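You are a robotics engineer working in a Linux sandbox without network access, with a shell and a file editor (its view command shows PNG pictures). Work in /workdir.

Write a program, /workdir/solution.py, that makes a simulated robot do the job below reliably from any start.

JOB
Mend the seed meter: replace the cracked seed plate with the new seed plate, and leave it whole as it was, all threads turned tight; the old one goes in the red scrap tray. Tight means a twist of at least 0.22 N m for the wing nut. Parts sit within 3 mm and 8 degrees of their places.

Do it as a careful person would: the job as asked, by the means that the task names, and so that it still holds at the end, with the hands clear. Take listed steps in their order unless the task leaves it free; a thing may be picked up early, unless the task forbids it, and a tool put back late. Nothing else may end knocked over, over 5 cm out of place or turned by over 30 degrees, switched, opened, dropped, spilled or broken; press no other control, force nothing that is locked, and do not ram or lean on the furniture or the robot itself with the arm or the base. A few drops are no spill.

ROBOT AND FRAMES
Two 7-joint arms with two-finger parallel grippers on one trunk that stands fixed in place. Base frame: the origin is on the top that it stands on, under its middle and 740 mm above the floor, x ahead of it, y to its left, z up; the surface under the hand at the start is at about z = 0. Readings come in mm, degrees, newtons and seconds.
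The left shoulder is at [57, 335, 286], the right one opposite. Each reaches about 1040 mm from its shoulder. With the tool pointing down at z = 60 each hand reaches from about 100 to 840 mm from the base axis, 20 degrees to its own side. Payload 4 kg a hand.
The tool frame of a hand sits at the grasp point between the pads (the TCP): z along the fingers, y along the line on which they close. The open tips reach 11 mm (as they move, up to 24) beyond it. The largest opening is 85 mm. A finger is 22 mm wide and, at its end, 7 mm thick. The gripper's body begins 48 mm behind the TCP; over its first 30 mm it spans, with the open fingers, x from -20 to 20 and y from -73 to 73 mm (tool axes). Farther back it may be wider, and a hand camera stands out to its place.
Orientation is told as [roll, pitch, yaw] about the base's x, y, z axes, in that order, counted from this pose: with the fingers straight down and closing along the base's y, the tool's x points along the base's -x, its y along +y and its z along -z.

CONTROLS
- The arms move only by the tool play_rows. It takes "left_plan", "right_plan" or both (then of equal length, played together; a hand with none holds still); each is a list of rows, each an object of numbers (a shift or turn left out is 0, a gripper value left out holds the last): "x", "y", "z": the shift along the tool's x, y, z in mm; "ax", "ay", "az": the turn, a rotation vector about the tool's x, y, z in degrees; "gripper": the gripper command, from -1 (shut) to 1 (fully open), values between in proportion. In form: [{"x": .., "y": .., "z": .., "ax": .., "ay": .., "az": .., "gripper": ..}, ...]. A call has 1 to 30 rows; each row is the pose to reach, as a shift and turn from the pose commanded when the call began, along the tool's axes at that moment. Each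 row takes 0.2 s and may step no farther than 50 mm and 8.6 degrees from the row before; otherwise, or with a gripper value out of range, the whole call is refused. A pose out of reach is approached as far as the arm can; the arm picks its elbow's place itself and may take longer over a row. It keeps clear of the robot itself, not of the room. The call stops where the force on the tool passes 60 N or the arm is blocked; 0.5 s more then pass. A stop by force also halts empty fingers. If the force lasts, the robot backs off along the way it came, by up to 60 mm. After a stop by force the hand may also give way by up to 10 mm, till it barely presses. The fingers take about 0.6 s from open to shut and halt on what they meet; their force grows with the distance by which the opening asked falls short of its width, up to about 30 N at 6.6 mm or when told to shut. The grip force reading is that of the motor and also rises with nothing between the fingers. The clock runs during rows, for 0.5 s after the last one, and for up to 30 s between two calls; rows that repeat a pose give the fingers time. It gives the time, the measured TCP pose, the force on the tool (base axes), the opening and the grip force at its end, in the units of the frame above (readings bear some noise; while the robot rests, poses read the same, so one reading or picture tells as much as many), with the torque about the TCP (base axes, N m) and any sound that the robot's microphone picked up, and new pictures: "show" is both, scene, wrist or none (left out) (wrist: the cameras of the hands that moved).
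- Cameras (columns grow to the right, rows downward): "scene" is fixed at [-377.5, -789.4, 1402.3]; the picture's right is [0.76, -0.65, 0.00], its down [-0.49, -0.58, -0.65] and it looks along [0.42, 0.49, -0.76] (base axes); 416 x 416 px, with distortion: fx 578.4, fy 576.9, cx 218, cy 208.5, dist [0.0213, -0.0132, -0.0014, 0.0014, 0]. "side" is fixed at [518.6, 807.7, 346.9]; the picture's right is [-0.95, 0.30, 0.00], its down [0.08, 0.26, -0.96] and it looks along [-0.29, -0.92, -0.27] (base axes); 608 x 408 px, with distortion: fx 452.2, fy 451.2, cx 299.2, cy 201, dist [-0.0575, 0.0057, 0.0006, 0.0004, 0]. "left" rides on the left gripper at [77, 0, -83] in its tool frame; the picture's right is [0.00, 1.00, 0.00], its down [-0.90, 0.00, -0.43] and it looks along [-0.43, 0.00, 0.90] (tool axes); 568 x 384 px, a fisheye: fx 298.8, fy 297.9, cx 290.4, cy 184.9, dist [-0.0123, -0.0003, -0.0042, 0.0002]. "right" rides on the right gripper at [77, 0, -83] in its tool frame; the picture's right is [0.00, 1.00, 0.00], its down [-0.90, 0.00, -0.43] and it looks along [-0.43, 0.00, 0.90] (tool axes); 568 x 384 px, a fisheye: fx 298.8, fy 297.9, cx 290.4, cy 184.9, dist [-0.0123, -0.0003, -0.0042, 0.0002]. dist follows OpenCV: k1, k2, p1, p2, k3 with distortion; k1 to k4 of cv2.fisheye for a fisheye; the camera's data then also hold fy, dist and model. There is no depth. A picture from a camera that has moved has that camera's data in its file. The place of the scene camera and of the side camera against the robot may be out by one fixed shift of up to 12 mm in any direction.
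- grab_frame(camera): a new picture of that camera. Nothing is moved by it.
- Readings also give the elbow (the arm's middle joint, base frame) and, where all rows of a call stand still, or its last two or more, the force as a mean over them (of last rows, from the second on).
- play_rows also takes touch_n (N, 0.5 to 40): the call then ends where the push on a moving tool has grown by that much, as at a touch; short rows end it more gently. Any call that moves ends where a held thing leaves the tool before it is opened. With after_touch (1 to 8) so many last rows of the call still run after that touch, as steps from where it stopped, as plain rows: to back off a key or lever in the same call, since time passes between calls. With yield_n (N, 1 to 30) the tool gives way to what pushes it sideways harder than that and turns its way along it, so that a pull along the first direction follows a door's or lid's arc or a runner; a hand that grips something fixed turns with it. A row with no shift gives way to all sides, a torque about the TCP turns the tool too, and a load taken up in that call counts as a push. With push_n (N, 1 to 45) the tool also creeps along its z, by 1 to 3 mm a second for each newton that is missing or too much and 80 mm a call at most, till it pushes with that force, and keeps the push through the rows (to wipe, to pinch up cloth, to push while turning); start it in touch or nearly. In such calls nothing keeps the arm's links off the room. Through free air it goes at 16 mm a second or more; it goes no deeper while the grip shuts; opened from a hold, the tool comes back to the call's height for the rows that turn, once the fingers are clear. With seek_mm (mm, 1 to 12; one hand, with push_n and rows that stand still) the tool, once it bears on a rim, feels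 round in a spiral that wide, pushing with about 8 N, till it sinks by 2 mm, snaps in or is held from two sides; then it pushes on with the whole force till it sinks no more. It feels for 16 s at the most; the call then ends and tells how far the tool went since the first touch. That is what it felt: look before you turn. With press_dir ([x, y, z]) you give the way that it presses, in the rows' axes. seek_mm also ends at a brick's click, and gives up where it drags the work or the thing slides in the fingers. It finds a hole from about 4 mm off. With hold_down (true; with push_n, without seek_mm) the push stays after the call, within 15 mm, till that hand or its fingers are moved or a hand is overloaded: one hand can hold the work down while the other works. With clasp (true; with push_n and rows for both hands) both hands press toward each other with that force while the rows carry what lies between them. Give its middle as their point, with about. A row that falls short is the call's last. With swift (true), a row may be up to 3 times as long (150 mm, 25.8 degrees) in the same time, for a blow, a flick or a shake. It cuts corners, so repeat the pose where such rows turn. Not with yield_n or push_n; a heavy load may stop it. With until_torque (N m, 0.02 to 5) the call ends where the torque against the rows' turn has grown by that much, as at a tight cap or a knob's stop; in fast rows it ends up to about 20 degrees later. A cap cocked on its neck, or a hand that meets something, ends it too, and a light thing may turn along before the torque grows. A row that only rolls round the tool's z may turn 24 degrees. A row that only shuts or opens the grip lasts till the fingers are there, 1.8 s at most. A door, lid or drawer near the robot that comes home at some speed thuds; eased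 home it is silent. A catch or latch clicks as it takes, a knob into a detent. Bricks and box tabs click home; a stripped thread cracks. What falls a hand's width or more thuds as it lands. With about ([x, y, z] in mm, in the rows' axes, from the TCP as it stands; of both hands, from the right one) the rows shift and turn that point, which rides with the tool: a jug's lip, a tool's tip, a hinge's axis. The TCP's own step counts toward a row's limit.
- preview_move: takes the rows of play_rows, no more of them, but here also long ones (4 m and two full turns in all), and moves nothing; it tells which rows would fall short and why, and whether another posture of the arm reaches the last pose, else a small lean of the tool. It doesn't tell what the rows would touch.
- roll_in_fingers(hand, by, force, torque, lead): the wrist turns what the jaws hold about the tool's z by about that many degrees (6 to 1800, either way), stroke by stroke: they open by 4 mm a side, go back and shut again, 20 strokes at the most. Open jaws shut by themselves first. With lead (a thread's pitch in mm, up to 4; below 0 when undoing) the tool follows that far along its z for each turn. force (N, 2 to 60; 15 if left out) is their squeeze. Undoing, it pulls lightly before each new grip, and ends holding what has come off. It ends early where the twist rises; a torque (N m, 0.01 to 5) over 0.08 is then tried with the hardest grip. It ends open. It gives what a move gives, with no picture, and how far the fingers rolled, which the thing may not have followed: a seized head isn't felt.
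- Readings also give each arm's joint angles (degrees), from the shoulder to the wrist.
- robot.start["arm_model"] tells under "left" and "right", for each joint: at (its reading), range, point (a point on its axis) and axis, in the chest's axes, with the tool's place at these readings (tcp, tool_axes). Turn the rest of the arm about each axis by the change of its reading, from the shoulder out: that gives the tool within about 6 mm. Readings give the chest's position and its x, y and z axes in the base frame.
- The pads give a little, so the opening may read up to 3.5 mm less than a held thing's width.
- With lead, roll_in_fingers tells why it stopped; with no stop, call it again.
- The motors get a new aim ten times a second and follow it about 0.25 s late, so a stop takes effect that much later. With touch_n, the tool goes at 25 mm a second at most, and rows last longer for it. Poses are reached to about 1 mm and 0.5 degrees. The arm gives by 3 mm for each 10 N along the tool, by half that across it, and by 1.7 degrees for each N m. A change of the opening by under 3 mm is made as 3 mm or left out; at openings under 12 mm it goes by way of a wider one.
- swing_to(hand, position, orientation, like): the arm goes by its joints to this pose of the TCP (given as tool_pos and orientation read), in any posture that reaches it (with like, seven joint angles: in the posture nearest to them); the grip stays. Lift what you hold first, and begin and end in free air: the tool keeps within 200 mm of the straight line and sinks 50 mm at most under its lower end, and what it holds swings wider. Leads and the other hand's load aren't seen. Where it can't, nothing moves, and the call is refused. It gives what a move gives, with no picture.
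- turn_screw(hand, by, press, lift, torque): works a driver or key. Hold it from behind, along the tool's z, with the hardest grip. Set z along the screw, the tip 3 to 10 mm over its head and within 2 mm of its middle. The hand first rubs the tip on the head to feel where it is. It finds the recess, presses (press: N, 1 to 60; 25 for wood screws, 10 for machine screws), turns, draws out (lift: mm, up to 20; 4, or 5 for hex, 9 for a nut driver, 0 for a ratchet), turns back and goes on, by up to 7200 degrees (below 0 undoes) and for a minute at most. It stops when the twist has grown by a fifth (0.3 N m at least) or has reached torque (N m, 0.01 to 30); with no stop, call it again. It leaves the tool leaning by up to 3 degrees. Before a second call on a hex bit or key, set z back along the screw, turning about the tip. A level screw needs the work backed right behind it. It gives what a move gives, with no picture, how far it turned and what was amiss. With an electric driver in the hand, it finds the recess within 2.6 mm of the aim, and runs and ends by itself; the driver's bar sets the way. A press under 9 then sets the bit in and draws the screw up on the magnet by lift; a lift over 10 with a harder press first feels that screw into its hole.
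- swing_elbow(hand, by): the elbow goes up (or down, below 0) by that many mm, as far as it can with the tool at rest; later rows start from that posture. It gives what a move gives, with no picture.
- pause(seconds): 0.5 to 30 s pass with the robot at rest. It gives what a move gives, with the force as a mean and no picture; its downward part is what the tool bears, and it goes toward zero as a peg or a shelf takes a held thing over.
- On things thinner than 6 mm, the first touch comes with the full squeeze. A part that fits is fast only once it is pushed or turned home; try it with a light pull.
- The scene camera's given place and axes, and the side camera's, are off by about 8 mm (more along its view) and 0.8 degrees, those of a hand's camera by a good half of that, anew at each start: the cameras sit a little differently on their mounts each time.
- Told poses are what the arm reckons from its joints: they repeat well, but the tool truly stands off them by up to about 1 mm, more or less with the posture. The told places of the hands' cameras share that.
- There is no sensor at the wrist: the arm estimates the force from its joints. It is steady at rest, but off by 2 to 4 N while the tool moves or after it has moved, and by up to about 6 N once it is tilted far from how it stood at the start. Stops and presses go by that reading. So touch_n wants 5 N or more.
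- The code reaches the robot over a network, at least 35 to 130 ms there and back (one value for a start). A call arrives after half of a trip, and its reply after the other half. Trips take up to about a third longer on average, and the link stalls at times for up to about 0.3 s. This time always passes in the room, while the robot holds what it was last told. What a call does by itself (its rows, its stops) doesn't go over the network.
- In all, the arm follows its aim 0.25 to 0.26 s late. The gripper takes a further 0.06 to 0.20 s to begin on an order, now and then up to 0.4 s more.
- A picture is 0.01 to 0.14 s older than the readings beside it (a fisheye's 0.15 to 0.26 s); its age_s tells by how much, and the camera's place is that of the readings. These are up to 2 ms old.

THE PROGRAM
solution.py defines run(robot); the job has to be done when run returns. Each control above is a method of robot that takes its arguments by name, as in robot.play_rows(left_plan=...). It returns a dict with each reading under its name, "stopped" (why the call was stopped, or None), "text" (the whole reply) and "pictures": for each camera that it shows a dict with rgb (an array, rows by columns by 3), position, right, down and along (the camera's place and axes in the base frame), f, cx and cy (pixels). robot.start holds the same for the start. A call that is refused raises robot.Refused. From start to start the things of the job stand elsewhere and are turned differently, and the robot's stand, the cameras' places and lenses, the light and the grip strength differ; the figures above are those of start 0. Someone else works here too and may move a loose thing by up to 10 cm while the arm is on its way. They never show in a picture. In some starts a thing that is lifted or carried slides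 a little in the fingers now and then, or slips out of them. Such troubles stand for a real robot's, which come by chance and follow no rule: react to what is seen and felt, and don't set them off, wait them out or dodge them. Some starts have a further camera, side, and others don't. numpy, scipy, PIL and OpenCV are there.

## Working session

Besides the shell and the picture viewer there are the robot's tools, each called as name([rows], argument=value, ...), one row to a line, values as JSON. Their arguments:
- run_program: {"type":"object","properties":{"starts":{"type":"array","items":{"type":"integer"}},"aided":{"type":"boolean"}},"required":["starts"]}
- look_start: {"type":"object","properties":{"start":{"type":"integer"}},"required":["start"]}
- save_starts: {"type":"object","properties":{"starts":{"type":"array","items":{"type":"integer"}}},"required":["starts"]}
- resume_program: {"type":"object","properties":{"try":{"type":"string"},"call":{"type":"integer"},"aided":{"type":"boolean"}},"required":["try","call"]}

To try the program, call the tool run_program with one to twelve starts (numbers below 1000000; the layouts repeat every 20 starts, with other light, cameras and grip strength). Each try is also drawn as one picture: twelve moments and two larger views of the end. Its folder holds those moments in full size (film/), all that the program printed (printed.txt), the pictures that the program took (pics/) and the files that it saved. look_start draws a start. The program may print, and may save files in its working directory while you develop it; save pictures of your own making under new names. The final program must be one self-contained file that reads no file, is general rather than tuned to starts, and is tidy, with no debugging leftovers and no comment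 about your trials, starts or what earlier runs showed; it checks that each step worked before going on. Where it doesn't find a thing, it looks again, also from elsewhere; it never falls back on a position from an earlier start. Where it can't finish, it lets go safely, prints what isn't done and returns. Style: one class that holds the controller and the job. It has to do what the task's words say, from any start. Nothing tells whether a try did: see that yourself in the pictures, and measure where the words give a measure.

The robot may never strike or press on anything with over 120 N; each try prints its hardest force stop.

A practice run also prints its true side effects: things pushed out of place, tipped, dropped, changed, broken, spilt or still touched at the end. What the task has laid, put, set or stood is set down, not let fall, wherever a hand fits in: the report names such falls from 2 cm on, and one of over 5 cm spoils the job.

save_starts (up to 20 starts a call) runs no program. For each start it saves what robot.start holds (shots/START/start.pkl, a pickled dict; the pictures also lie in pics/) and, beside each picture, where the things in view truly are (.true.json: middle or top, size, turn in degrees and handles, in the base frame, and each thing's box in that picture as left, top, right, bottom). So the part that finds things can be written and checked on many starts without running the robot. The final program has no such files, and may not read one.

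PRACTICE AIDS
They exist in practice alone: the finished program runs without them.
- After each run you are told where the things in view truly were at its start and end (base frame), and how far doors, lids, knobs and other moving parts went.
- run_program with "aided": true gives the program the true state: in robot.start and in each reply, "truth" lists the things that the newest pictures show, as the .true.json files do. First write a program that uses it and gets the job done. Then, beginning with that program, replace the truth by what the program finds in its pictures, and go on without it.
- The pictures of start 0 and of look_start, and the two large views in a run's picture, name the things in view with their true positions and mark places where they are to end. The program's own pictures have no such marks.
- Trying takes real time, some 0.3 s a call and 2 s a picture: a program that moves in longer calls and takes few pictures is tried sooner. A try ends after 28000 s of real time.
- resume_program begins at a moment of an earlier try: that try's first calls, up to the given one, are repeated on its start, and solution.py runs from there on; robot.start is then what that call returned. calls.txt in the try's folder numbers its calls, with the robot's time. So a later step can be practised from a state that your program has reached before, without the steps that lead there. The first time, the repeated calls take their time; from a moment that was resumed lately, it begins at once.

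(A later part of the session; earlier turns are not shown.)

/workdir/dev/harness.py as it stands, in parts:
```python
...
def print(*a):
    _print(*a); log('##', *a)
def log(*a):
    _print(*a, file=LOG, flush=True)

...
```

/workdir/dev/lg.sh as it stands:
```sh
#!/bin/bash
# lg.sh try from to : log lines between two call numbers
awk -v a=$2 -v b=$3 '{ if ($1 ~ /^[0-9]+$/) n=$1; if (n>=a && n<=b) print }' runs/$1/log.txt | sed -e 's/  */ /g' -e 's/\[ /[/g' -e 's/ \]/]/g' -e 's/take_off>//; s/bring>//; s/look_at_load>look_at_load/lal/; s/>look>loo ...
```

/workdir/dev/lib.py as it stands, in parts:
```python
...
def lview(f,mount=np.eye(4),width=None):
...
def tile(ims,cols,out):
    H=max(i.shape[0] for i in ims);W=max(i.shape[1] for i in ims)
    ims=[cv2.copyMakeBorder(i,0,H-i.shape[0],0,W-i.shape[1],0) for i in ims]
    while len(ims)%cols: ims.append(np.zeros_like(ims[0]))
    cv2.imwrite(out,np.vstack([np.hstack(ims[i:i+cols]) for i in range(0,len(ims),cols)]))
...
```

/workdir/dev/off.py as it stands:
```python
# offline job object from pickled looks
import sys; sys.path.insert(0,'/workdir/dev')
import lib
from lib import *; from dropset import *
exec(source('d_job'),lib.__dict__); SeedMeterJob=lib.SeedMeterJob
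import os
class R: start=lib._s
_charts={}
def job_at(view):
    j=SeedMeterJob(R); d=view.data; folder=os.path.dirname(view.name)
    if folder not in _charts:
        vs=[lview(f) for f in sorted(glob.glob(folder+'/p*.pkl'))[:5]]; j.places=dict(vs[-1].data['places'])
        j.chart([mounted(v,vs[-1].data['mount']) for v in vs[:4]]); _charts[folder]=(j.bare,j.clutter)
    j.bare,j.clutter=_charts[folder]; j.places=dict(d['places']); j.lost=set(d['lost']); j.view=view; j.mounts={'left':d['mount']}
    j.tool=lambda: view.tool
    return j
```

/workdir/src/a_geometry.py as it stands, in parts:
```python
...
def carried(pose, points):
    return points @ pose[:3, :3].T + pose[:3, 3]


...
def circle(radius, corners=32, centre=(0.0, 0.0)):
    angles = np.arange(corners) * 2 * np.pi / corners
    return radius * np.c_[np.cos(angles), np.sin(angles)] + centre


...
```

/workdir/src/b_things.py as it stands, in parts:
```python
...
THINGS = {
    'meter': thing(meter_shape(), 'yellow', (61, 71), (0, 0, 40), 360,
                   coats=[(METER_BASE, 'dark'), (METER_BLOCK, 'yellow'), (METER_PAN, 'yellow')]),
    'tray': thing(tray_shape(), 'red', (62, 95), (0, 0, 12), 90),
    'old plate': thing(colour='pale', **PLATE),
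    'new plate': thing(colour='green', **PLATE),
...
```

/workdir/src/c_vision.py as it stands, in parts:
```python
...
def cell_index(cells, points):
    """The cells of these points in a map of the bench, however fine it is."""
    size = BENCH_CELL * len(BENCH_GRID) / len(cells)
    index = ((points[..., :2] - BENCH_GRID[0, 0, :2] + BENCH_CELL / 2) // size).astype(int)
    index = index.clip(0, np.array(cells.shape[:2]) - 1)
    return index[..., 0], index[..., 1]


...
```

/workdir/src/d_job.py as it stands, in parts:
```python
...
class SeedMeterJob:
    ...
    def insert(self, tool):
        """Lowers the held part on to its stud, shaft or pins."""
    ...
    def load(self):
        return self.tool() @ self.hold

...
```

run_program(starts=[0,2,3,5,6,7,8,13,15,17], aided=true)

```text
start 0: the program ran to its end; ended at 626 s after 174 calls; force stops 0; side effects: none; picture: runs/020_start0/film.png
truly, at the start (base frame, mm): seed plate middle [243.0, 304.0, 11.0], turned 145.0 degrees; cut-off brush middle [355.0, 50.0, 51.0], turned -90.0 degrees; hub cone middle [290.0, 50.0, 68.0], turned -90.0 degrees; wing nut middle [290.0, 50.0, 89.0], turned -90.0 degrees; cracked seed plate middle [290.0, 50.0, 47.0], turned -90.0 degrees; red scrap tray top [310.0, -240.0, 4.0], turned -90.0 degrees; leaflet middle [601.0, -11.0, 133.0], turned -91.0 degrees; red scrap tray middle [310.0, -240.0, 13.0], turned -90.0 degrees
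truly, at the end (base frame, mm): seed plate middle [243.0, 304.0, 11.0], turned 145.0 degrees; cut-off brush middle [355.0, 50.0, 51.0], turned -90.0 degrees; hub cone middle [290.0, 50.0, 68.0], turned -90.0 degrees; wing nut middle [262.0, 727.0, 9.0], turned 28.0 degrees; cracked seed plate middle [290.0, 50.0, 47.0], turned -90.0 degrees; red scrap tray top [310.0, -240.0, 4.0], turned -90.0 degrees; leaflet middle [601.0, -11.0, 133.0], turned -91.0 degrees; red scrap tray middle [310.0, -240.0, 13.0], turned -90.0 degrees

start 2: the program ran to its end; ended at 629 s after 173 calls; force stops 0; side effects: meter nut on the floor; picture: runs/020_start2/film.png
truly, at the start (base frame, mm): seed plate middle [242.0, 229.0, 11.0], turned 110.0 degrees; cut-off brush middle [354.0, 0.0, 51.0], turned -90.0 degrees; hub cone middle [290.0, 0.0, 68.0], turned -90.0 degrees; wing nut middle [290.0, 0.0, 89.0], turned -90.0 degrees; cracked seed plate middle [290.0, 0.0, 47.0], turned -90.0 degrees; red scrap tray top [310.0, -290.0, 4.0], turned -90.0 degrees; leaflet middle [592.0, -61.0, 133.0], turned -84.0 degrees; red scrap tray middle [310.0, -290.0, 13.0], turned -90.0 degrees
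truly, at the end (base frame, mm): seed plate middle [242.0, 229.0, 11.0], turned 110.0 degrees; cut-off brush middle [354.0, 0.0, 51.0], turned -90.0 degrees; hub cone middle [290.0, 0.0, 68.0], turned -90.0 degrees; wing nut middle [650.0, 1210.0, -732.0], turned -163.0 degrees; cracked seed plate middle [290.0, 0.0, 47.0], turned -90.0 degrees; red scrap tray top [310.0, -290.0, 4.0], turned -90.0 degrees; leaflet middle [592.0, -61.0, 133.0], turned -84.0 degrees; red scrap tray middle [310.0, -290.0, 13.0], turned -90.0 degrees

start 3: the program ran to its end; ended at 697 s after 381 calls; force stops 0; side effects: none; picture: runs/020_start3/film.png
truly, at the start (base frame, mm): seed plate middle [129.0, 171.0, 11.0], turned -16.0 degrees; cut-off brush middle [354.0, -50.0, 51.0], turned -90.0 degrees; hub cone middle [290.0, -50.0, 68.0], turned -90.0 degrees; wing nut middle [290.0, -50.0, 89.0], turned -90.0 degrees; cracked seed plate middle [290.0, -50.0, 47.0], turned -90.0 degrees; red scrap tray top [310.0, -340.0, 4.0], turned -90.0 degrees; red scrap tray middle [310.0, -340.0, 13.0], turned -90.0 degrees; leaflet middle [572.0, -138.0, 133.0], turned -78.0 degrees
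truly, at the end (base frame, mm): seed plate middle [129.0, 171.0, 11.0], turned -16.0 degrees; cut-off brush middle [354.0, -50.0, 51.0], turned -90.0 degrees; hub cone middle [290.0, -50.0, 68.0], turned -90.0 degrees; wing nut middle [399.0, 329.0, 8.0], turned -40.0 degrees; cracked seed plate middle [290.0, -50.0, 47.0], turned -90.0 degrees; red scrap tray top [310.0, -340.0, 4.0], turned -90.0 degrees; oil bottle middle [654.0, 570.0, 109.0], turned -113.0 degrees

start 5: the program ran to its end; ended at 734 s after 390 calls; force stops 0; side effects: none; picture: runs/020_start5/film.png
truly, at the start (base frame, mm): seed plate middle [328.0, 414.0, 11.0], turned 171.0 degrees; cut-off brush middle [355.0, 50.0, 51.0], turned -90.0 degrees; hub cone middle [290.0, 50.0, 68.0], turned -90.0 degrees; wing nut middle [290.0, 50.0, 89.0], turned -90.0 degrees; cracked seed plate middle [290.0, 50.0, 47.0], turned -90.0 degrees; red scrap tray top [310.0, -240.0, 4.0], turned -90.0 degrees; leaflet middle [548.0, -14.0, 133.0], turned -97.0 degrees; red scrap tray middle [310.0, -240.0, 13.0], turned -90.0 degrees
truly, at the end (base frame, mm): seed plate middle [328.0, 414.0, 11.0], turned 171.0 degrees; cut-off brush middle [355.0, 50.0, 51.0], turned -90.0 degrees; hub cone middle [290.0, 50.0, 68.0], turned -90.0 degrees; wing nut middle [614.0, 385.0, 11.0], turned -175.0 degrees; cracked seed plate middle [290.0, 50.0, 47.0], turned -90.0 degrees; red scrap tray top [310.0, -240.0, 4.0], turned -90.0 degrees; oil bottle middle [654.0, 670.0, 109.0], turned -113.0 degrees; leaflet middle [548.0, -14.0, 133.0], turned -97.0 degrees
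unscrew: the nut slipped out of the fingers
unscrew: the wing nut is not on the stud
unscrew: the wing nut is not on the stud
unscrew: the wing nut is not on the stud
unscrew: the wing nut is not on the stud
unscrew: the wing nut is not on the stud
unscrew: the wing nut is not on the stud
unscrew: the wing nut is not on the stud
free: the left hand did not get where it was sent

start 6: the program ran to its end; ended at 724 s after 384 calls; force stops 0; side effects: none; picture: runs/020_start6/film.png
truly, at the start (base frame, mm): seed plate middle [164.0, 170.0, 11.0], turned -117.0 degrees; cut-off brush middle [354.0, -50.0, 51.0], turned -90.0 degrees; hub cone middle [290.0, -50.0, 68.0], turned -90.0 degrees; wing nut middle [290.0, -50.0, 89.0], turned -90.0 degrees; cracked seed plate middle [290.0, -50.0, 47.0], turned -90.0 degrees; red scrap tray top [310.0, -340.0, 4.0], turned -90.0 degrees; leaflet middle [534.0, 69.0, 133.0], turned -89.0 degrees; red scrap tray middle [310.0, -340.0, 13.0], turned -90.0 degrees
truly, at the end (base frame, mm): seed plate middle [164.0, 170.0, 11.0], turned -117.0 degrees; cut-off brush middle [354.0, -50.0, 51.0], turned -90.0 degrees; hub cone middle [290.0, -50.0, 68.0], turned -90.0 degrees; wing nut middle [282.0, 443.0, 8.0], turned -76.0 degrees; cracked seed plate middle [290.0, -50.0, 47.0], turned -90.0 degrees; red scrap tray top [310.0, -340.0, 4.0], turned -90.0 degrees; oil bottle middle [654.0, 570.0, 109.0], turned -113.0 degrees; leaflet middle [534.0, 69.0, 133.0], turned -89.0 degrees
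free: the left hand did not get where it was sent

start 7: the program ran to its end; ended at 660 s after 302 calls; force stops 0; side effects: meter nut is still touched; picture: runs/020_start7/film.png
truly, at the start (base frame, mm): seed plate middle [275.0, 247.0, 11.0], turned 3.0 degrees; cut-off brush middle [355.0, 50.0, 51.0], turned -90.0 degrees; hub cone middle [290.0, 50.0, 68.0], turned -90.0 degrees; wing nut middle [290.0, 50.0, 89.0], turned -90.0 degrees; cracked seed plate middle [290.0, 50.0, 47.0], turned -90.0 degrees; red scrap tray top [310.0, -240.0, 4.0], turned -90.0 degrees; leaflet middle [555.0, 83.0, 133.0], turned -77.0 degrees; red scrap tray middle [310.0, -240.0, 13.0], turned -90.0 degrees
truly, at the end (base frame, mm): seed plate middle [275.0, 247.0, 11.0], turned 3.0 degrees; cut-off brush middle [355.0, 50.0, 51.0], turned -90.0 degrees; hub cone middle [290.0, 50.0, 68.0], turned -90.0 degrees; wing nut middle [290.0, 638.0, 119.0], turned -107.0 degrees; cracked seed plate middle [290.0, 50.0, 47.0], turned -90.0 degrees; red scrap tray top [310.0, -240.0, 4.0], turned -90.0 degrees; oil bottle middle [654.0, 670.0, 109.0], turned -113.0 degrees
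unscrew: the nut slipped out of the fingers
unscrew: the wing nut is not on the stud
unscrew: the wing nut is not on the stud
unscrew: the wing nut is not on the stud
unscrew: the wing nut is not on the stud
unscrew: the wing nut is not on the stud
unscrew: the wing nut is not on the stud
unscrew: the wing nut is not on the stud
free: the left hand did not get where it was sent

start 8: the program ran to its end; ended at 599 s after 160 calls; force stops 0; side effects: none; picture: runs/020_start8/film.png
truly, at the start (base frame, mm): seed plate middle [217.0, 417.0, 11.0], turned -12.0 degrees; cut-off brush middle [354.0, 100.0, 51.0], turned -90.0 degrees; hub cone middle [290.0, 100.0, 68.0], turned -90.0 degrees; wing nut middle [290.0, 100.0, 89.0], turned -90.0 degrees; cracked seed plate middle [290.0, 100.0, 47.0], turned -90.0 degrees; red scrap tray top [310.0, -190.0, 4.0], turned -90.0 degrees; leaflet middle [579.0, 122.0, 133.0], turned -84.0 degrees; red scrap tray middle [310.0, -190.0, 13.0], turned -90.0 degrees
truly, at the end (base frame, mm): seed plate middle [217.0, 417.0, 11.0], turned -12.0 degrees; cut-off brush middle [354.0, 100.0, 51.0], turned -90.0 degrees; hub cone middle [290.0, 100.0, 68.0], turned -90.0 degrees; wing nut middle [322.0, 725.0, 9.0], turned 34.0 degrees; cracked seed plate middle [290.0, 100.0, 47.0], turned -90.0 degrees; red scrap tray top [310.0, -190.0, 4.0], turned -90.0 degrees; leaflet middle [579.0, 122.0, 133.0], turned -84.0 degrees

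start 13: the program ran to its end; ended at 599 s after 229 calls; force stops 0; side effects: meter nut is still touched; picture: runs/020_start13/film.png
truly, at the start (base frame, mm): seed plate middle [187.0, 157.0, 11.0], turned 156.0 degrees; cut-off brush middle [354.0, -100.0, 51.0], turned -90.0 degrees; hub cone middle [290.0, -100.0, 68.0], turned -90.0 degrees; wing nut middle [290.0, -100.0, 89.0], turned -90.0 degrees; cracked seed plate middle [290.0, -100.0, 47.0], turned -90.0 degrees; red scrap tray top [310.0, -390.0, 4.0], turned -90.0 degrees; leaflet middle [534.0, -185.0, 133.0], turned -91.0 degrees; red scrap tray middle [310.0, -390.0, 13.0], turned -90.0 degrees; oil bottle middle [665.0, -600.0, 109.0], turned -84.0 degrees
truly, at the end (base frame, mm): seed plate middle [187.0, 157.0, 11.0], turned 156.0 degrees; cut-off brush middle [354.0, -100.0, 51.0], turned -90.0 degrees; hub cone middle [290.0, -100.0, 68.0], turned -90.0 degrees; wing nut middle [473.0, 283.0, 111.0], turned 22.0 degrees; cracked seed plate middle [290.0, -100.0, 47.0], turned -90.0 degrees; red scrap tray top [310.0, -390.0, 4.0], turned -90.0 degrees; oil bottle middle [654.0, 520.0, 109.0], turned -113.0 degrees

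start 15: the program ran to its end; ended at 689 s after 321 calls; force stops 0; side effects: none; picture: runs/020_start15/film.png
truly, at the start (base frame, mm): seed plate middle [199.0, 173.0, 11.0], turned 8.0 degrees; cut-off brush middle [254.0, -100.0, 51.0], turned -90.0 degrees; hub cone middle [190.0, -100.0, 68.0], turned -90.0 degrees; wing nut middle [190.0, -100.0, 89.0], turned -90.0 degrees; cracked seed plate middle [190.0, -100.0, 47.0], turned -90.0 degrees; red scrap tray top [210.0, -390.0, 4.0], turned -90.0 degrees; leaflet middle [501.0, -38.0, 133.0], turned -88.0 degrees; oil bottle middle [565.0, -600.0, 109.0], turned -84.0 degrees; red scrap tray middle [210.0, -390.0, 13.0], turned -90.0 degrees; squeeze bottle middle [541.0, -720.0, 86.0], turned -71.0 degrees
truly, at the end (base frame, mm): seed plate middle [199.0, 173.0, 11.0], turned 8.0 degrees; cut-off brush middle [254.0, -100.0, 51.0], turned -90.0 degrees; hub cone middle [190.0, -100.0, 68.0], turned -90.0 degrees; wing nut middle [387.0, 451.0, 8.0], turned 79.0 degrees; cracked seed plate middle [190.0, -100.0, 47.0], turned -90.0 degrees; red scrap tray top [210.0, -390.0, 4.0], turned -90.0 degrees; oil bottle middle [554.0, 520.0, 109.0], turned -113.0 degrees

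start 17: the program ran to its end; ended at 611 s after 169 calls; force stops 2, the hardest at 68 N; side effects: none; picture: runs/020_start17/film.png
truly, at the start (base frame, mm): seed plate middle [230.0, 419.0, 11.0], turned -161.0 degrees; cut-off brush middle [255.0, 50.0, 51.0], turned -90.0 degrees; hub cone middle [190.0, 50.0, 68.0], turned -90.0 degrees; wing nut middle [190.0, 50.0, 89.0], turned -90.0 degrees; cracked seed plate middle [190.0, 50.0, 47.0], turned -90.0 degrees; red scrap tray top [210.0, -240.0, 4.0], turned -90.0 degrees; leaflet middle [449.0, 12.0, 133.0], turned -100.0 degrees; oil bottle middle [554.0, 670.0, 109.0], turned -113.0 degrees
truly, at the end (base frame, mm): seed plate middle [230.0, 419.0, 11.0], turned -161.0 degrees; cut-off brush middle [255.0, 50.0, 51.0], turned -90.0 degrees; hub cone middle [190.0, 50.0, 68.0], turned -90.0 degrees; wing nut middle [260.0, 729.0, 9.0], turned 36.0 degrees; cracked seed plate middle [190.0, 50.0, 47.0], turned -90.0 degrees; red scrap tray top [210.0, -240.0, 4.0], turned -90.0 degrees; leaflet middle [449.0, 12.0, 133.0], turned -100.0 degrees; red scrap tray middle [210.0, -240.0, 13.0], turned -90.0 degrees
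```

```bash
cd /workdir && cat > dev/pinchstat.py <<'EOF'
import glob,sys,collections
T=[]
for r in sys.argv[1:]:
  for f in glob.glob(f'runs/{r}_start*/log.txt'):
    for l in open(f):
        if l.startswith('TRIAL'):
            w=l.split()[1:]; d={w[i]:float(w[i+1]) for i in range(0,len(w),2)}; d['f']=f[5:-8]; T.append(d)
print(len(T),collections.Counter((t['f'],t['tilt']>110) for t in T))
def st(ts): return f"{sum(t['w']>38 for t in ts)}/{len(ts)} hub {sum(10<t['w']<38 for t in ts)}"
for name,S in (('90',[t for t in T if t['tilt']<110]),('129',[t for t in T if t['tilt']>=110])):
    print('==',name,st(S))
    for k in ('dz','room','aside'):
        print(k,{v:st([t for t in S if t[k]==v]) for v in sorted({t[k] for t in S})})
    print('pitch*side',{v:st([t for t in S if t['pitch']*t['side']==v]) for v in sorted({t['pitch']*t['side'] for t in S})})
for t in sorted(T,key=lambda t:(t['dz'],t['z'])):
    if t['tilt']<110: print(' '.join(f'{k} {v}' for k,v in t.items()), '' if t['w']>38 else '  <<<<')
EOF
python3 dev/pinchstat.py 020 | cut -c1-260 | head -90; grep -h "force.*passed\|stopped.*60\|68" runs/020_start17/log.txt | grep -i stop | cut -c1-300 | head -5
```

```text
90 Counter({('020_start5', False): 28, ('020_start6', True): 23, ('020_start15', False): 9, ('020_start3', False): 8, ('020_start3', True): 8, ('020_start15', True): 6, ('020_start7', False): 4, ('020_start6', False): 2, ('020_start13', False): 2})
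== 90 39/53 hub 9
dz {-3.0: '13/17 hub 3', -1.5: '18/23 hub 3', 0.0: '8/13 hub 3'}
room {9.0: '17/23 hub 5', 22.0: '22/30 hub 4'}
aside {-5.0: '7/8 hub 1', -4.0: '3/3 hub 0', -3.0: '1/1 hub 0', 0.0: '21/29 hub 4', 1.0: '0/3 hub 3', 4.0: '2/2 hub 0', 5.0: '5/7 hub 1'}
pitch*side {-32.0: '0/1 hub 1', -16.0: '2/4 hub 0', -0.0: '32/36 hub 1', 16.0: '3/9 hub 6', 32.0: '2/3 hub 1'}
== 129 37/37 hub 0
dz {-3.0: '17/17 hub 0', -1.5: '11/11 hub 0', 0.0: '9/9 hub 0'}
room {9.0: '20/20 hub 0', 22.0: '17/17 hub 0'}
aside {-7.0: '1/1 hub 0', -6.0: '4/4 hub 0', -5.0: '2/2 hub 0', -3.0: '1/1 hub 0', -2.0: '3/3 hub 0', -1.0: '10/10 hub 0', 0.0: '9/9 hub 0', 1.0: '1/1 hub 0', 5.0: '5/5 hub 0', 6.0: '1/1 hub 0'}
pitch*side {-16.0: '2/2 hub 0', 0.0: '12/12 hub 0', 16.0: '14/14 hub 0', 32.0: '9/9 hub 0'}
tilt 91.0 room 22.0 dz -3.0 pitch 0.0 side -1.0 aside 0.0 z 19.6 f0 -1.0 f1 3.2 w 42.9 err -0.4 after 91.0 f 020_start5 
tilt 90.0 room 22.0 dz -3.0 pitch 0.0 side 1.0 aside -0.0 z 19.7 f0 -0.4 f1 4.5 w 42.9 err -0.4 after 90.0 f 020_start5 
tilt 90.0 room 22.0 dz -3.0 pitch 0.0 side -1.0 aside -5.0 z 20.0 f0 1.7 f1 6.5 w 42.4 err -1.3 after 90.0 f 020_start15 
tilt 91.0 room 22.0 dz -3.0 pitch 0.0 side 1.0 aside 5.0 z 20.3 f0 2.5 f1 8.8 w 4.0 err 0.3 after 1.0 f 020_start7   <<<<
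tilt 91.0 room 22.0 dz -3.0 pitch 0.0 side -1.0 aside 0.0 z 20.4 f0 -0.6 f1 3.5 w 42.8 err -0.4 after 90.0 f 020_start15 
tilt 90.0 room 22.0 dz -3.0 pitch 0.0 side -1.0 aside -0.0 z 20.5 f0 0.3 f1 5.7 w 42.8 err 0.9 after 89.0 f 020_start3 
tilt 90.0 room 9.0 dz -3.0 pitch 0.0 side -1.0 aside -0.0 z 20.7 f0 2.8 f1 5.3 w 43.2 err -0.1 after 90.0 f 020_start5 
tilt 90.0 room 9.0 dz -3.0 pitch 0.0 side 1.0 aside 5.0 z 20.7 f0 2.7 f1 5.6 w 42.9 err 0.3 after 90.0 f 020_start5 
tilt 89.0 room 9.0 dz -3.0 pitch 0.0 side 1.0 aside 0.0 z 20.8 f0 2.7 f1 5.0 w 42.9 err 0.6 after 90.0 f 020_start5 
tilt 90.0 room 22.0 dz -3.0 pitch 0.0 side -1.0 aside -0.0 z 20.9 f0 -0.1 f1 2.2 w 42.9 err -0.4 after 90.0 f 020_start5 
tilt 89.0 room 9.0 dz -3.0 pitch 0.0 side -1.0 aside 5.0 z 21.0 f0 1.3 f1 5.2 w 42.9 err -1.0 after 90.0 f 020_start5 
tilt 90.0 room 9.0 dz -3.0 pitch 0.0 side 1.0 aside -5.0 z 21.0 f0 1.6 f1 3.9 w 42.9 err -0.2 after 90.0 f 020_start5 
tilt 90.0 room 22.0 dz -3.0 pitch 16.0 side 1.0 aside 1.0 z 22.5 f0 -0.1 f1 7.8 w 17.3 err -0.4 after 85.0 f 020_start5   <<<<
tilt 89.0 room 22.0 dz -3.0 pitch -32.0 side -1.0 aside -3.0 z 22.5 f0 -1.6 f1 4.4 w 43.3 err 0.1 after 90.0 f 020_start6 
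tilt 90.0 room 9.0 dz -3.0 pitch -16.0 side -1.0 aside 1.0 z 22.7 f0 1.9 f1 10.5 w 16.6 err -0.4 after 75.0 f 020_start13   <<<<
tilt 89.0 room 9.0 dz -3.0 pitch 16.0 side -1.0 aside 4.0 z 23.0 f0 1.6 f1 3.4 w 42.9 err -0.1 after 90.0 f 020_start5 
tilt 90.0 room 9.0 dz -3.0 pitch -16.0 side -1.0 aside 1.0 z 23.0 f0 3.2 f1 0.5 w 17.3 err -0.3 after 95.0 f 020_start5   <<<<
tilt 89.0 room 22.0 dz -1.5 pitch 0.0 side -1.0 aside 5.0 z 21.1 f0 0.1 f1 2.1 w 42.9 err 0.1 after 90.0 f 020_start5 
tilt 91.0 room 22.0 dz -1.5 pitch 0.0 side -1.0 aside -0.0 z 21.2 f0 -0.5 f1 2.0 w 43.2 err -0.0 after 90.0 f 020_start5 
tilt 90.0 room 22.0 dz -1.5 pitch 0.0 side -1.0 aside -0.0 z 21.3 f0 0.8 f1 2.5 w 43.2 err -0.4 after 90.0 f 020_start5 
tilt 90.0 room 9.0 dz -1.5 pitch 0.0 side -1.0 aside 5.0 z 21.4 f0 -0.4 f1 2.6 w 42.9 err -0.1 after 90.0 f 020_start13 
tilt 89.0 room 22.0 dz -1.5 pitch 0.0 side -1.0 aside -0.0 z 21.5 f0 -1.5 f1 1.2 w 42.9 err -0.3 after 90.0 f 020_start5 
tilt 90.0 room 22.0 dz -1.5 pitch 0.0 side -1.0 aside -0.0 z 21.7 f0 -0.8 f1 2.3 w 42.8 err -0.5 after 90.0 f 020_start15 
tilt 90.0 room 9.0 dz -1.5 pitch 0.0 side -1.0 aside -0.0 z 21.7 f0 0.6 f1 3.1 w 42.9 err -0.9 after 90.0 f 020_start5 
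tilt 90.0 room 9.0 dz -1.5 pitch 0.0 side -1.0 aside -0.0 z 21.8 f0 -1.0 f1 1.9 w 42.9 err -0.7 after 90.0 f 020_start5 
tilt 90.0 room 22.0 dz -1.5 pitch 0.0 side -1.0 aside -0.0 z 21.9 f0 2.2 f1 6.2 w 0.0 err -0.4 after 90.0 f 020_start7   <<<<
tilt 90.0 room 9.0 dz -1.5 pitch 0.0 side -1.0 aside -0.0 z 22.0 f0 -0.1 f1 -0.3 w 42.4 err -1.0 after 90.0 f 020_start15 
tilt 89.0 room 9.0 dz -1.5 pitch 0.0 side -1.0 aside -5.0 z 22.1 f0 0.9 f1 0.9 w 42.3 err 1.2 after 90.0 f 020_start3 
tilt 90.0 room 22.0 dz -1.5 pitch 0.0 side -1.0 aside -0.0 z 22.2 f0 -1.6 f1 0.9 w 42.9 err 0.0 after 90.0 f 020_start5 
tilt 90.0 room 9.0 dz -1.5 pitch 0.0 side -1.0 aside -0.0 z 22.2 f0 0.0 f1 -0.4 w 42.8 err 0.4 after 90.0 f 020_start3 
tilt 90.0 room 9.0 dz -1.5 pitch 0.0 side -1.0 aside -0.0 z 22.2 f0 0.0 f1 2.6 w 43.2 err 1.2 after 90.0 f 020_start3 
tilt 90.0 room 22.0 dz -1.5 pitch 0.0 side -1.0 aside 0.0 z 22.5 f0 0.8 f1 0.9 w 42.3 err 1.1 after 90.0 f 020_start3 
tilt 90.0 room 9.0 dz -1.5 pitch -16.0 side 1.0 aside -0.0 z 23.7 f0 -0.3 f1 1.3 w 0.3 err 0.3 after 90.0 f 020_start5   <<<<
tilt 90.0 room 9.0 dz -1.5 pitch 16.0 side 1.0 aside 0.0 z 23.7 f0 -1.0 f1 5.6 w 17.3 err -0.1 after 69.0 f 020_start5   <<<<
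tilt 90.0 room 9.0 dz -1.5 pitch 16.0 side -1.0 aside 4.0 z 23.7 f0 -1.0 f1 2.5 w 43.2 err -0.5 after 90.0 f 020_start5 
tilt 89.0 room 22.0 dz -1.5 pitch -16.0 side -1.0 aside -4.0 z 23.8 f0 -1.1 f1 1.3 w 42.9 err -1.0 after 90.0 f 020_start5 
tilt 90.0 room 9.0 dz -1.5 pitch -16.0 side -1.0 aside 0.0 z 24.1 f0 0.2 f1 8.2 w 16.8 err 0.6 after 69.0 f 020_start3   <<<<
tilt 89.0 room 22.0 dz -1.5 pitch -16.0 side -1.0 aside 0.0 z 24.1 f0 1.7 f1 4.3 w 16.8 err 0.4 after 75.0 f 020_start7   <<<<
tilt 90.0 room 22.0 dz -1.5 pitch -16.0 side -1.0 aside -4.0 z 24.4 f0 -0.1 f1 2.5 w 42.8 err -0.6 after 90.0 f 020_start15 
tilt 90.0 room 9.0 dz -1.5 pitch 32.0 side 1.0 aside -4.0 z 24.6 f0 -0.2 f1 2.3 w 43.2 err -0.6 after 90.0 f 020_start5 
tilt 91.0 room 22.0 dz 0.0 pitch 0.0 side -1.0 aside -5.0 z 22.7 f0 0.3 f1 0.4 w 43.2 err -0.8 after 90.0 f 020_start15 
tilt 90.0 room 22.0 dz 0.0 pitch 0.0 side -1.0 aside -0.0 z 22.7 f0 0.8 f1 0.7 w 42.9 err -0.3 after 89.0 f 020_start5 
tilt 90.0 room 9.0 dz 0.0 pitch 0.0 side 1.0 aside -5.0 z 23.0 f0 -0.5 f1 -0.5 w 42.9 err -1.0 after 90.0 f 020_start5 
tilt 89.0 room 22.0 dz 0.0 pitch 0.0 side 1.0 aside 0.0 z 23.0 f0 1.2 f1 2.4 w 0.0 err -0.9 after 0.0 f 020_start7   <<<<
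tilt 90.0 room 9.0 dz 0.0 pitch 0.0 side -1.0 aside -0.0 z 23.1 f0 -0.6 f1 2.4 w 17.2 err -1.1 after 73.0 f 020_start15   <<<<
tilt 89.0 room 22.0 dz 0.0 pitch 0.0 side -1.0 aside 0.0 z 23.2 f0 -0.1 f1 0.0 w 42.9 err -0.3 after 90.0 f 020_start5 
tilt 90.0 room 22.0 dz 0.0 pitch 0.0 side 1.0 aside -5.0 z 23.3 f0 -1.3 f1 -1.4 w 43.2 err -0.2 after 90.0 f 020_start5 
tilt 89.0 room 9.0 dz 0.0 pitch 0.0 side -1.0 aside 0.0 z 23.6 f0 -1.4 f1 -1.2 w 42.9 err 0.0 after 90.0 f 020_start6 
tilt 90.0 room 22.0 dz 0.0 pitch 0.0 side -1.0 aside 5.0 z 23.7 f0 0.5 f1 0.5 w 43.2 err 1.1 after 90.0 f 020_start3 
tilt 89.0 room 22.0 dz 0.0 pitch 16.0 side 1.0 aside -5.0 z 24.7 f0 0.1 f1 0.1 w 43.2 err 1.0 after 90.0 f 020_start5 
tilt 90.0 room 22.0 dz 0.0 pitch 32.0 side -1.0 aside 5.0 z 25.2 f0 1.4 f1 3.0 w 17.7 err 0.7 after 134.0 f 020_start3   <<<<
tilt 90.0 room 22.0 dz 0.0 pitch -16.0 side 1.0 aside 0.0 z 25.5 f0 0.2 f1 2.2 w 0.0 err 0.1 after 1.0 f 020_start15   <<<<
tilt 90.0 room 22.0 dz 0.0 pitch -32.0 side -1.0 aside -5.0 z 25.6 f0 1.0 f1 2.4 w 17.2 err -0.3 after 45.0 f 020_start15   <<<<
110 409.2 search>look_round>travel>move l [555.7 483.2 276.8] [  -0.2   -0.2 -163. ] w 84.8 F [-1.9 -0.8  0.5] Tz -0.09 J [-16  30   1  71   0  79   1] stopped in row 7 (left hand): the force on the tool passed its limit at 60 N (the readings 
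161 596.4 search>look_round>travel>move l [565.9 403.1 273.5] [   0.7    8.4 -172.6] w 84.8 F [3.3 0.1 0.5] Tz 0.05 J [-9 23  0 84 -1 64  2] stopped in row 7 (left hand): the force on the tool passed its limit at 68 N (the readings 
```

```bash
cd /workdir && dev/lg.sh 020_start17 84 112 150 | cut -c1-150 | grep -v "note new"; ls runs/020_start17/p*.pkl | tr '\n' ' ' | sed 's#runs/020_start17/##g'; python3 - <<'EOF'
import sys; sys.path.insert(0,'dev')
from off import *
import glob
fs=sorted(glob.glob('runs/020_start17/p*.pkl'))
v=lview(fs[8]); j=job_at(v)
m=np.zeros((*j.bare.shape,3),np.uint8); m[j.bare]=(150,120,90); m[j.clutter<0]=(0,0,255)
m=cv2.resize(m[::-1,::-1],None,fx=2,fy=2,interpolation=0)
sc=cv2.imread('shots/17/pics/000_scene.png') if os.path.exists('shots/17/pics/000_scene.png') else None
print(glob.glob('shots/17/*')+glob.glob('shots/17/pics/*')[:3])
cv2.imwrite('v/chart17.png',m)
EOF
```

```text
84 LOOK search>look_round
 note nut 0.50 [139.4 102.2 44.8] yaw 56.2 tilt 99.8 ('err', ([-113. , -634.6, 34.]), 36.0, 90)
85 294.8 <genexpr>>wide_views>travel>move l [266.9 49.2 390.1] [0. 0.1 126.7] w 84.8 F [0.7 -0.4 0.1] Tz 0.15 J [42 5 -13 86 1 89 -1] 
86 302.6 <genexpr>>wide_views>travel>swing l [418.4 299. 450.2] [0.2 19.9 39.9] w 84.8 F [-1.7 0.3 -0.9] Tz 0.19 J [-12 19 -11 61 -10 116 138] 
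87 303.8 <genexpr>>wide_views>travel>move l [418.7 298.5 449.8] [-0.4 20. 40.2] w 84.8 F [-1.6 -0.2 -0.7] Tz 0.11 J [-12 19 -11 62 -10 115 138] 
88 LOOK <genexpr>>wide_views
89 311.7 search>look_round>travel>swing l [221.9 19.6 390.2] [0.2 -0.2 117.5] w 84.8 F [0.7 -0.7 -0.3] Tz 0.03 J [56 5 -6 86 0 89 0] 
90 313.7 search>look_round>travel>move l [238. -7. 210.1] [-0.1 0.2 117.5] w 84.8 F [-1.3 0. 0.8] Tz 0.04 J [60 16 -2 107 1 57 0] 
91 316.1 find>search>look_round>twist l [237.6 -7.1 210.1] [0.1 0.3 -127.3] w 84.8 F [-1.7 -0.6 0.6] Tz 0.04 J [116 37 85 108 -38 72 -72] 
92 LOOK search>look_round
93 320.2 find>search>look_round>twist l [238.1 -7.2 210.2] [0. -0.1 2.6] w 84.8 F [-0.8 -0.8 -0.9] Tz 0.1 J [13 53 -95 105 53 85 59] 
94 LOOK search>look_round
95 322.7 find>search>look_round>twist l [237.9 -7.1 210.] [-0.2 0.4 117.7] w 84.8 F [-1. 0.1 -0.5] Tz 0.01 J [52 17 -14 107 5 57 -5] 
96 LOOK search>look_round
 note nut 0.43 [209.8 119.8 45.6] yaw -22.5 tilt 100.4 ('err', ([-53.1, -619.6, 34.6]), 36.0, 90)
97 350.3 search>look_round>travel>swing l [236.8 -5.2 210.2] [0. -0.1 117.6] w 84.8 F [-0.5 0. -0.2] Tz -0.15 J [61 16 -1 107 0 57 0] 
98 351.4 search>look_round>travel>move l [236.9 -5.2 210.1] [-0.1 -0.1 117.6] w 84.8 F [-0.4 0. -0.2] Tz -0.15 J [61 16 -2 107 1 57 0] 
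99 353.9 find>search>look_round>twist l [236.2 -4.9 209.5] [0.3 0. -127.1] w 84.8 F [-1.3 -0.4 0.] Tz 0.08 J [117 36 85 109 -39 72 -72] 
100 LOOK search>look_round
101 357.9 find>search>look_round>twist l [236.6 -5.2 209.8] [0. 0.1 2.8] w 84.8 F [-1.9 0.1 1.3] Tz 0.2 J [12 53 -95 106 53 84 59] 
102 LOOK search>look_round
103 360.4 find>search>look_round>twist l [236.5 -5.3 210.] [-0.2 0. 117.9] w 84.8 F [-0.8 -0.6 -1.1] Tz -0.26 J [52 17 -13 107 5 57 -5] 
104 LOOK search>look_round
 note nut 0.41 [242.6 99.3 45.5] yaw -47.3 tilt 110.0 ('err', ([-24.9, -636.8, 32.8]), 36.0, 90)
105 390.0 <genexpr>>wide_views>travel>move l [223. 21.6 389.6] [0.4 0.1 117.8] w 84.8 F [-0.2 -0.2 0.8] Tz 0.01 J [49 5 -14 86 1 89 -1] 
106 398.1 <genexpr>>wide_views>travel>swing l [122.4 -24.7 449.8] [-0.1 19.9 -34.9] w 84.8 F [0.5 -0.7 0.8] Tz 0.09 J [67 18 -5 62 -11 116 139] 
107 399.2 <genexpr>>wide_views>travel>move l [122.4 -24.4 450.1] [0. 20.2 -35.2] w 84.8 F [1.1 -1.3 -0.2] Tz 0.06 J [67 18 -5 61 -11 116 140] 
108 LOOK <genexpr>>wide_views
109 407.3 search>look_round>travel>swing l [394.7 432.3 389.9] [0.1 0.2 -163.1] w 84.8 F [-1.4 -1. -0.7] Tz 0.06 J [-15 5 3 86 0 89 1] 
110 409.2 search>look_round>travel>move l [555.7 483.2 276.8] [-0.2 -0.2 -163.] w 84.8 F [-1.9 -0.8 0.5] Tz -0.09 J [-16 30 1 71 0 79 1] stopped in ro
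## trouble the left hand did not get where it was sent
== free 409.2 call 110
111 412.1 search>look_round>travel>move l [286.2 707.9 209.9] [-0.1 -0.4 -120.8] w 84.8 F [0.2 -2.8 -0.6] Tz 0.07 J [-47 24 17 96 -8 62 7] 
112 414.5 find>search>look_round>twist l [286.8 708.2 210.3] [-0.1 -0.1 -5.8] w 84.8 F [-1.1 -0.6 0.2] Tz 0.07 J [-12 57 98 97 -56 93 -61] 
p006.pkl p010.pkl p012.pkl p014.pkl p016.pkl p050.pkl p060.pkl p062.pkl p064.pkl p068.pkl p072.pkl p074.pkl p076.pkl p080.pkl p082.pkl p084.pkl p088.pkl p092.pkl p094.pkl p096.pkl p100.pkl p102.pkl p104.pkl p108.pkl p113.pkl p115.pkl p117.pkl p121.pkl p125.pkl p127.pkl p129.pkl p133.pkl p135.pkl p137.pkl p142.pkl p144.pkl p146.pkl p150.pkl p154.pkl p156.pkl p158.pkl p165.pkl p167.pkl p169.pkl ['shots/17/start.pkl', 'shots/17/pics', 'shots/17/pics/000_scene.png', 'shots/17/pics/000_left.json', 'shots/17/pics/000_left.png']
```

View /workdir/runs/020_start17/film.png

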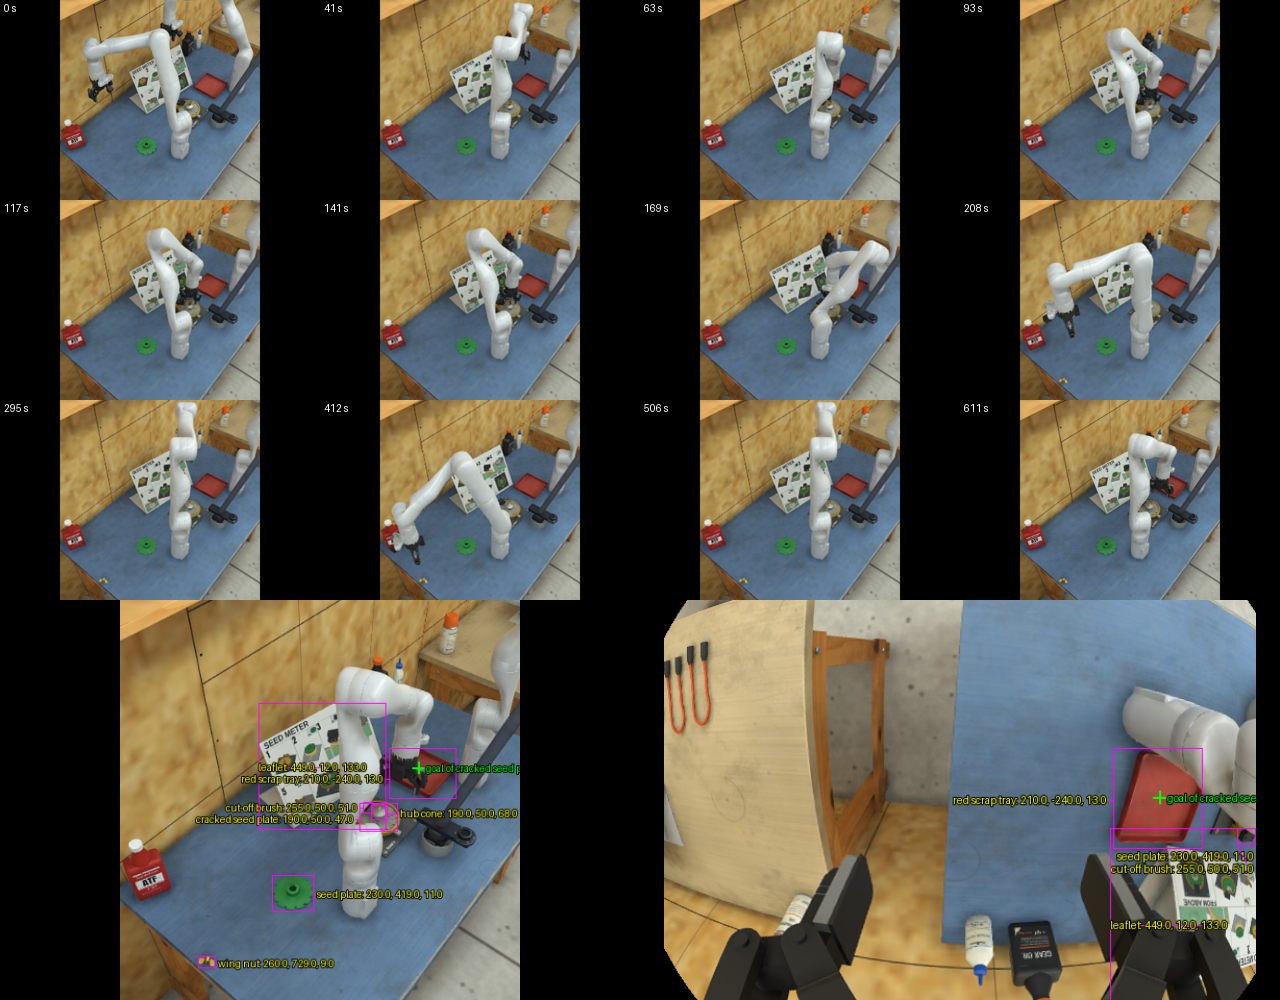

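```bash
cd /workdir && cat > dev/charts.py <<'EOF'
import sys; sys.path.insert(0,'dev')
from off import *
ims=[]
for f in sys.argv[1:]:
    s=pickle.load(open(sorted(glob.glob(f'runs/{f}/s*.pk'))[1],'rb')); bare,cl=s['bare'],s['clutter']
    m=np.zeros((*bare.shape,3),np.uint8); m[bare]=(150,120,90); m[cl<0]=(0,0,255)
    for n,p in s['places'].items():
        i,j=cell_index(bare,carried(p,THINGS[n].shape.points)); m[i,j]=(0,255,255)
    for y in (-335,0,335):
        i,j=cell_index(bare,np.array([57.*(y!=0),y,0])); cv2.circle(m,(int(j),int(i)),13,(255,255,255),1)
    m=np.ascontiguousarray(m[::-1,::-1]); cv2.putText(m,f,(2,200),0,.4,(255,255,255),1); ims.append(cv2.copyMakeBorder(m,1,1,1,1,0,value=(0,255,0)))
tile(ims,4,'v/charts.png')
EOF
python3 dev/charts.py 019_start{12,15,5,7,9,10,11,14,16,18,21,24} 020_start{3,8,13,17}
```

```text
(no output)
```

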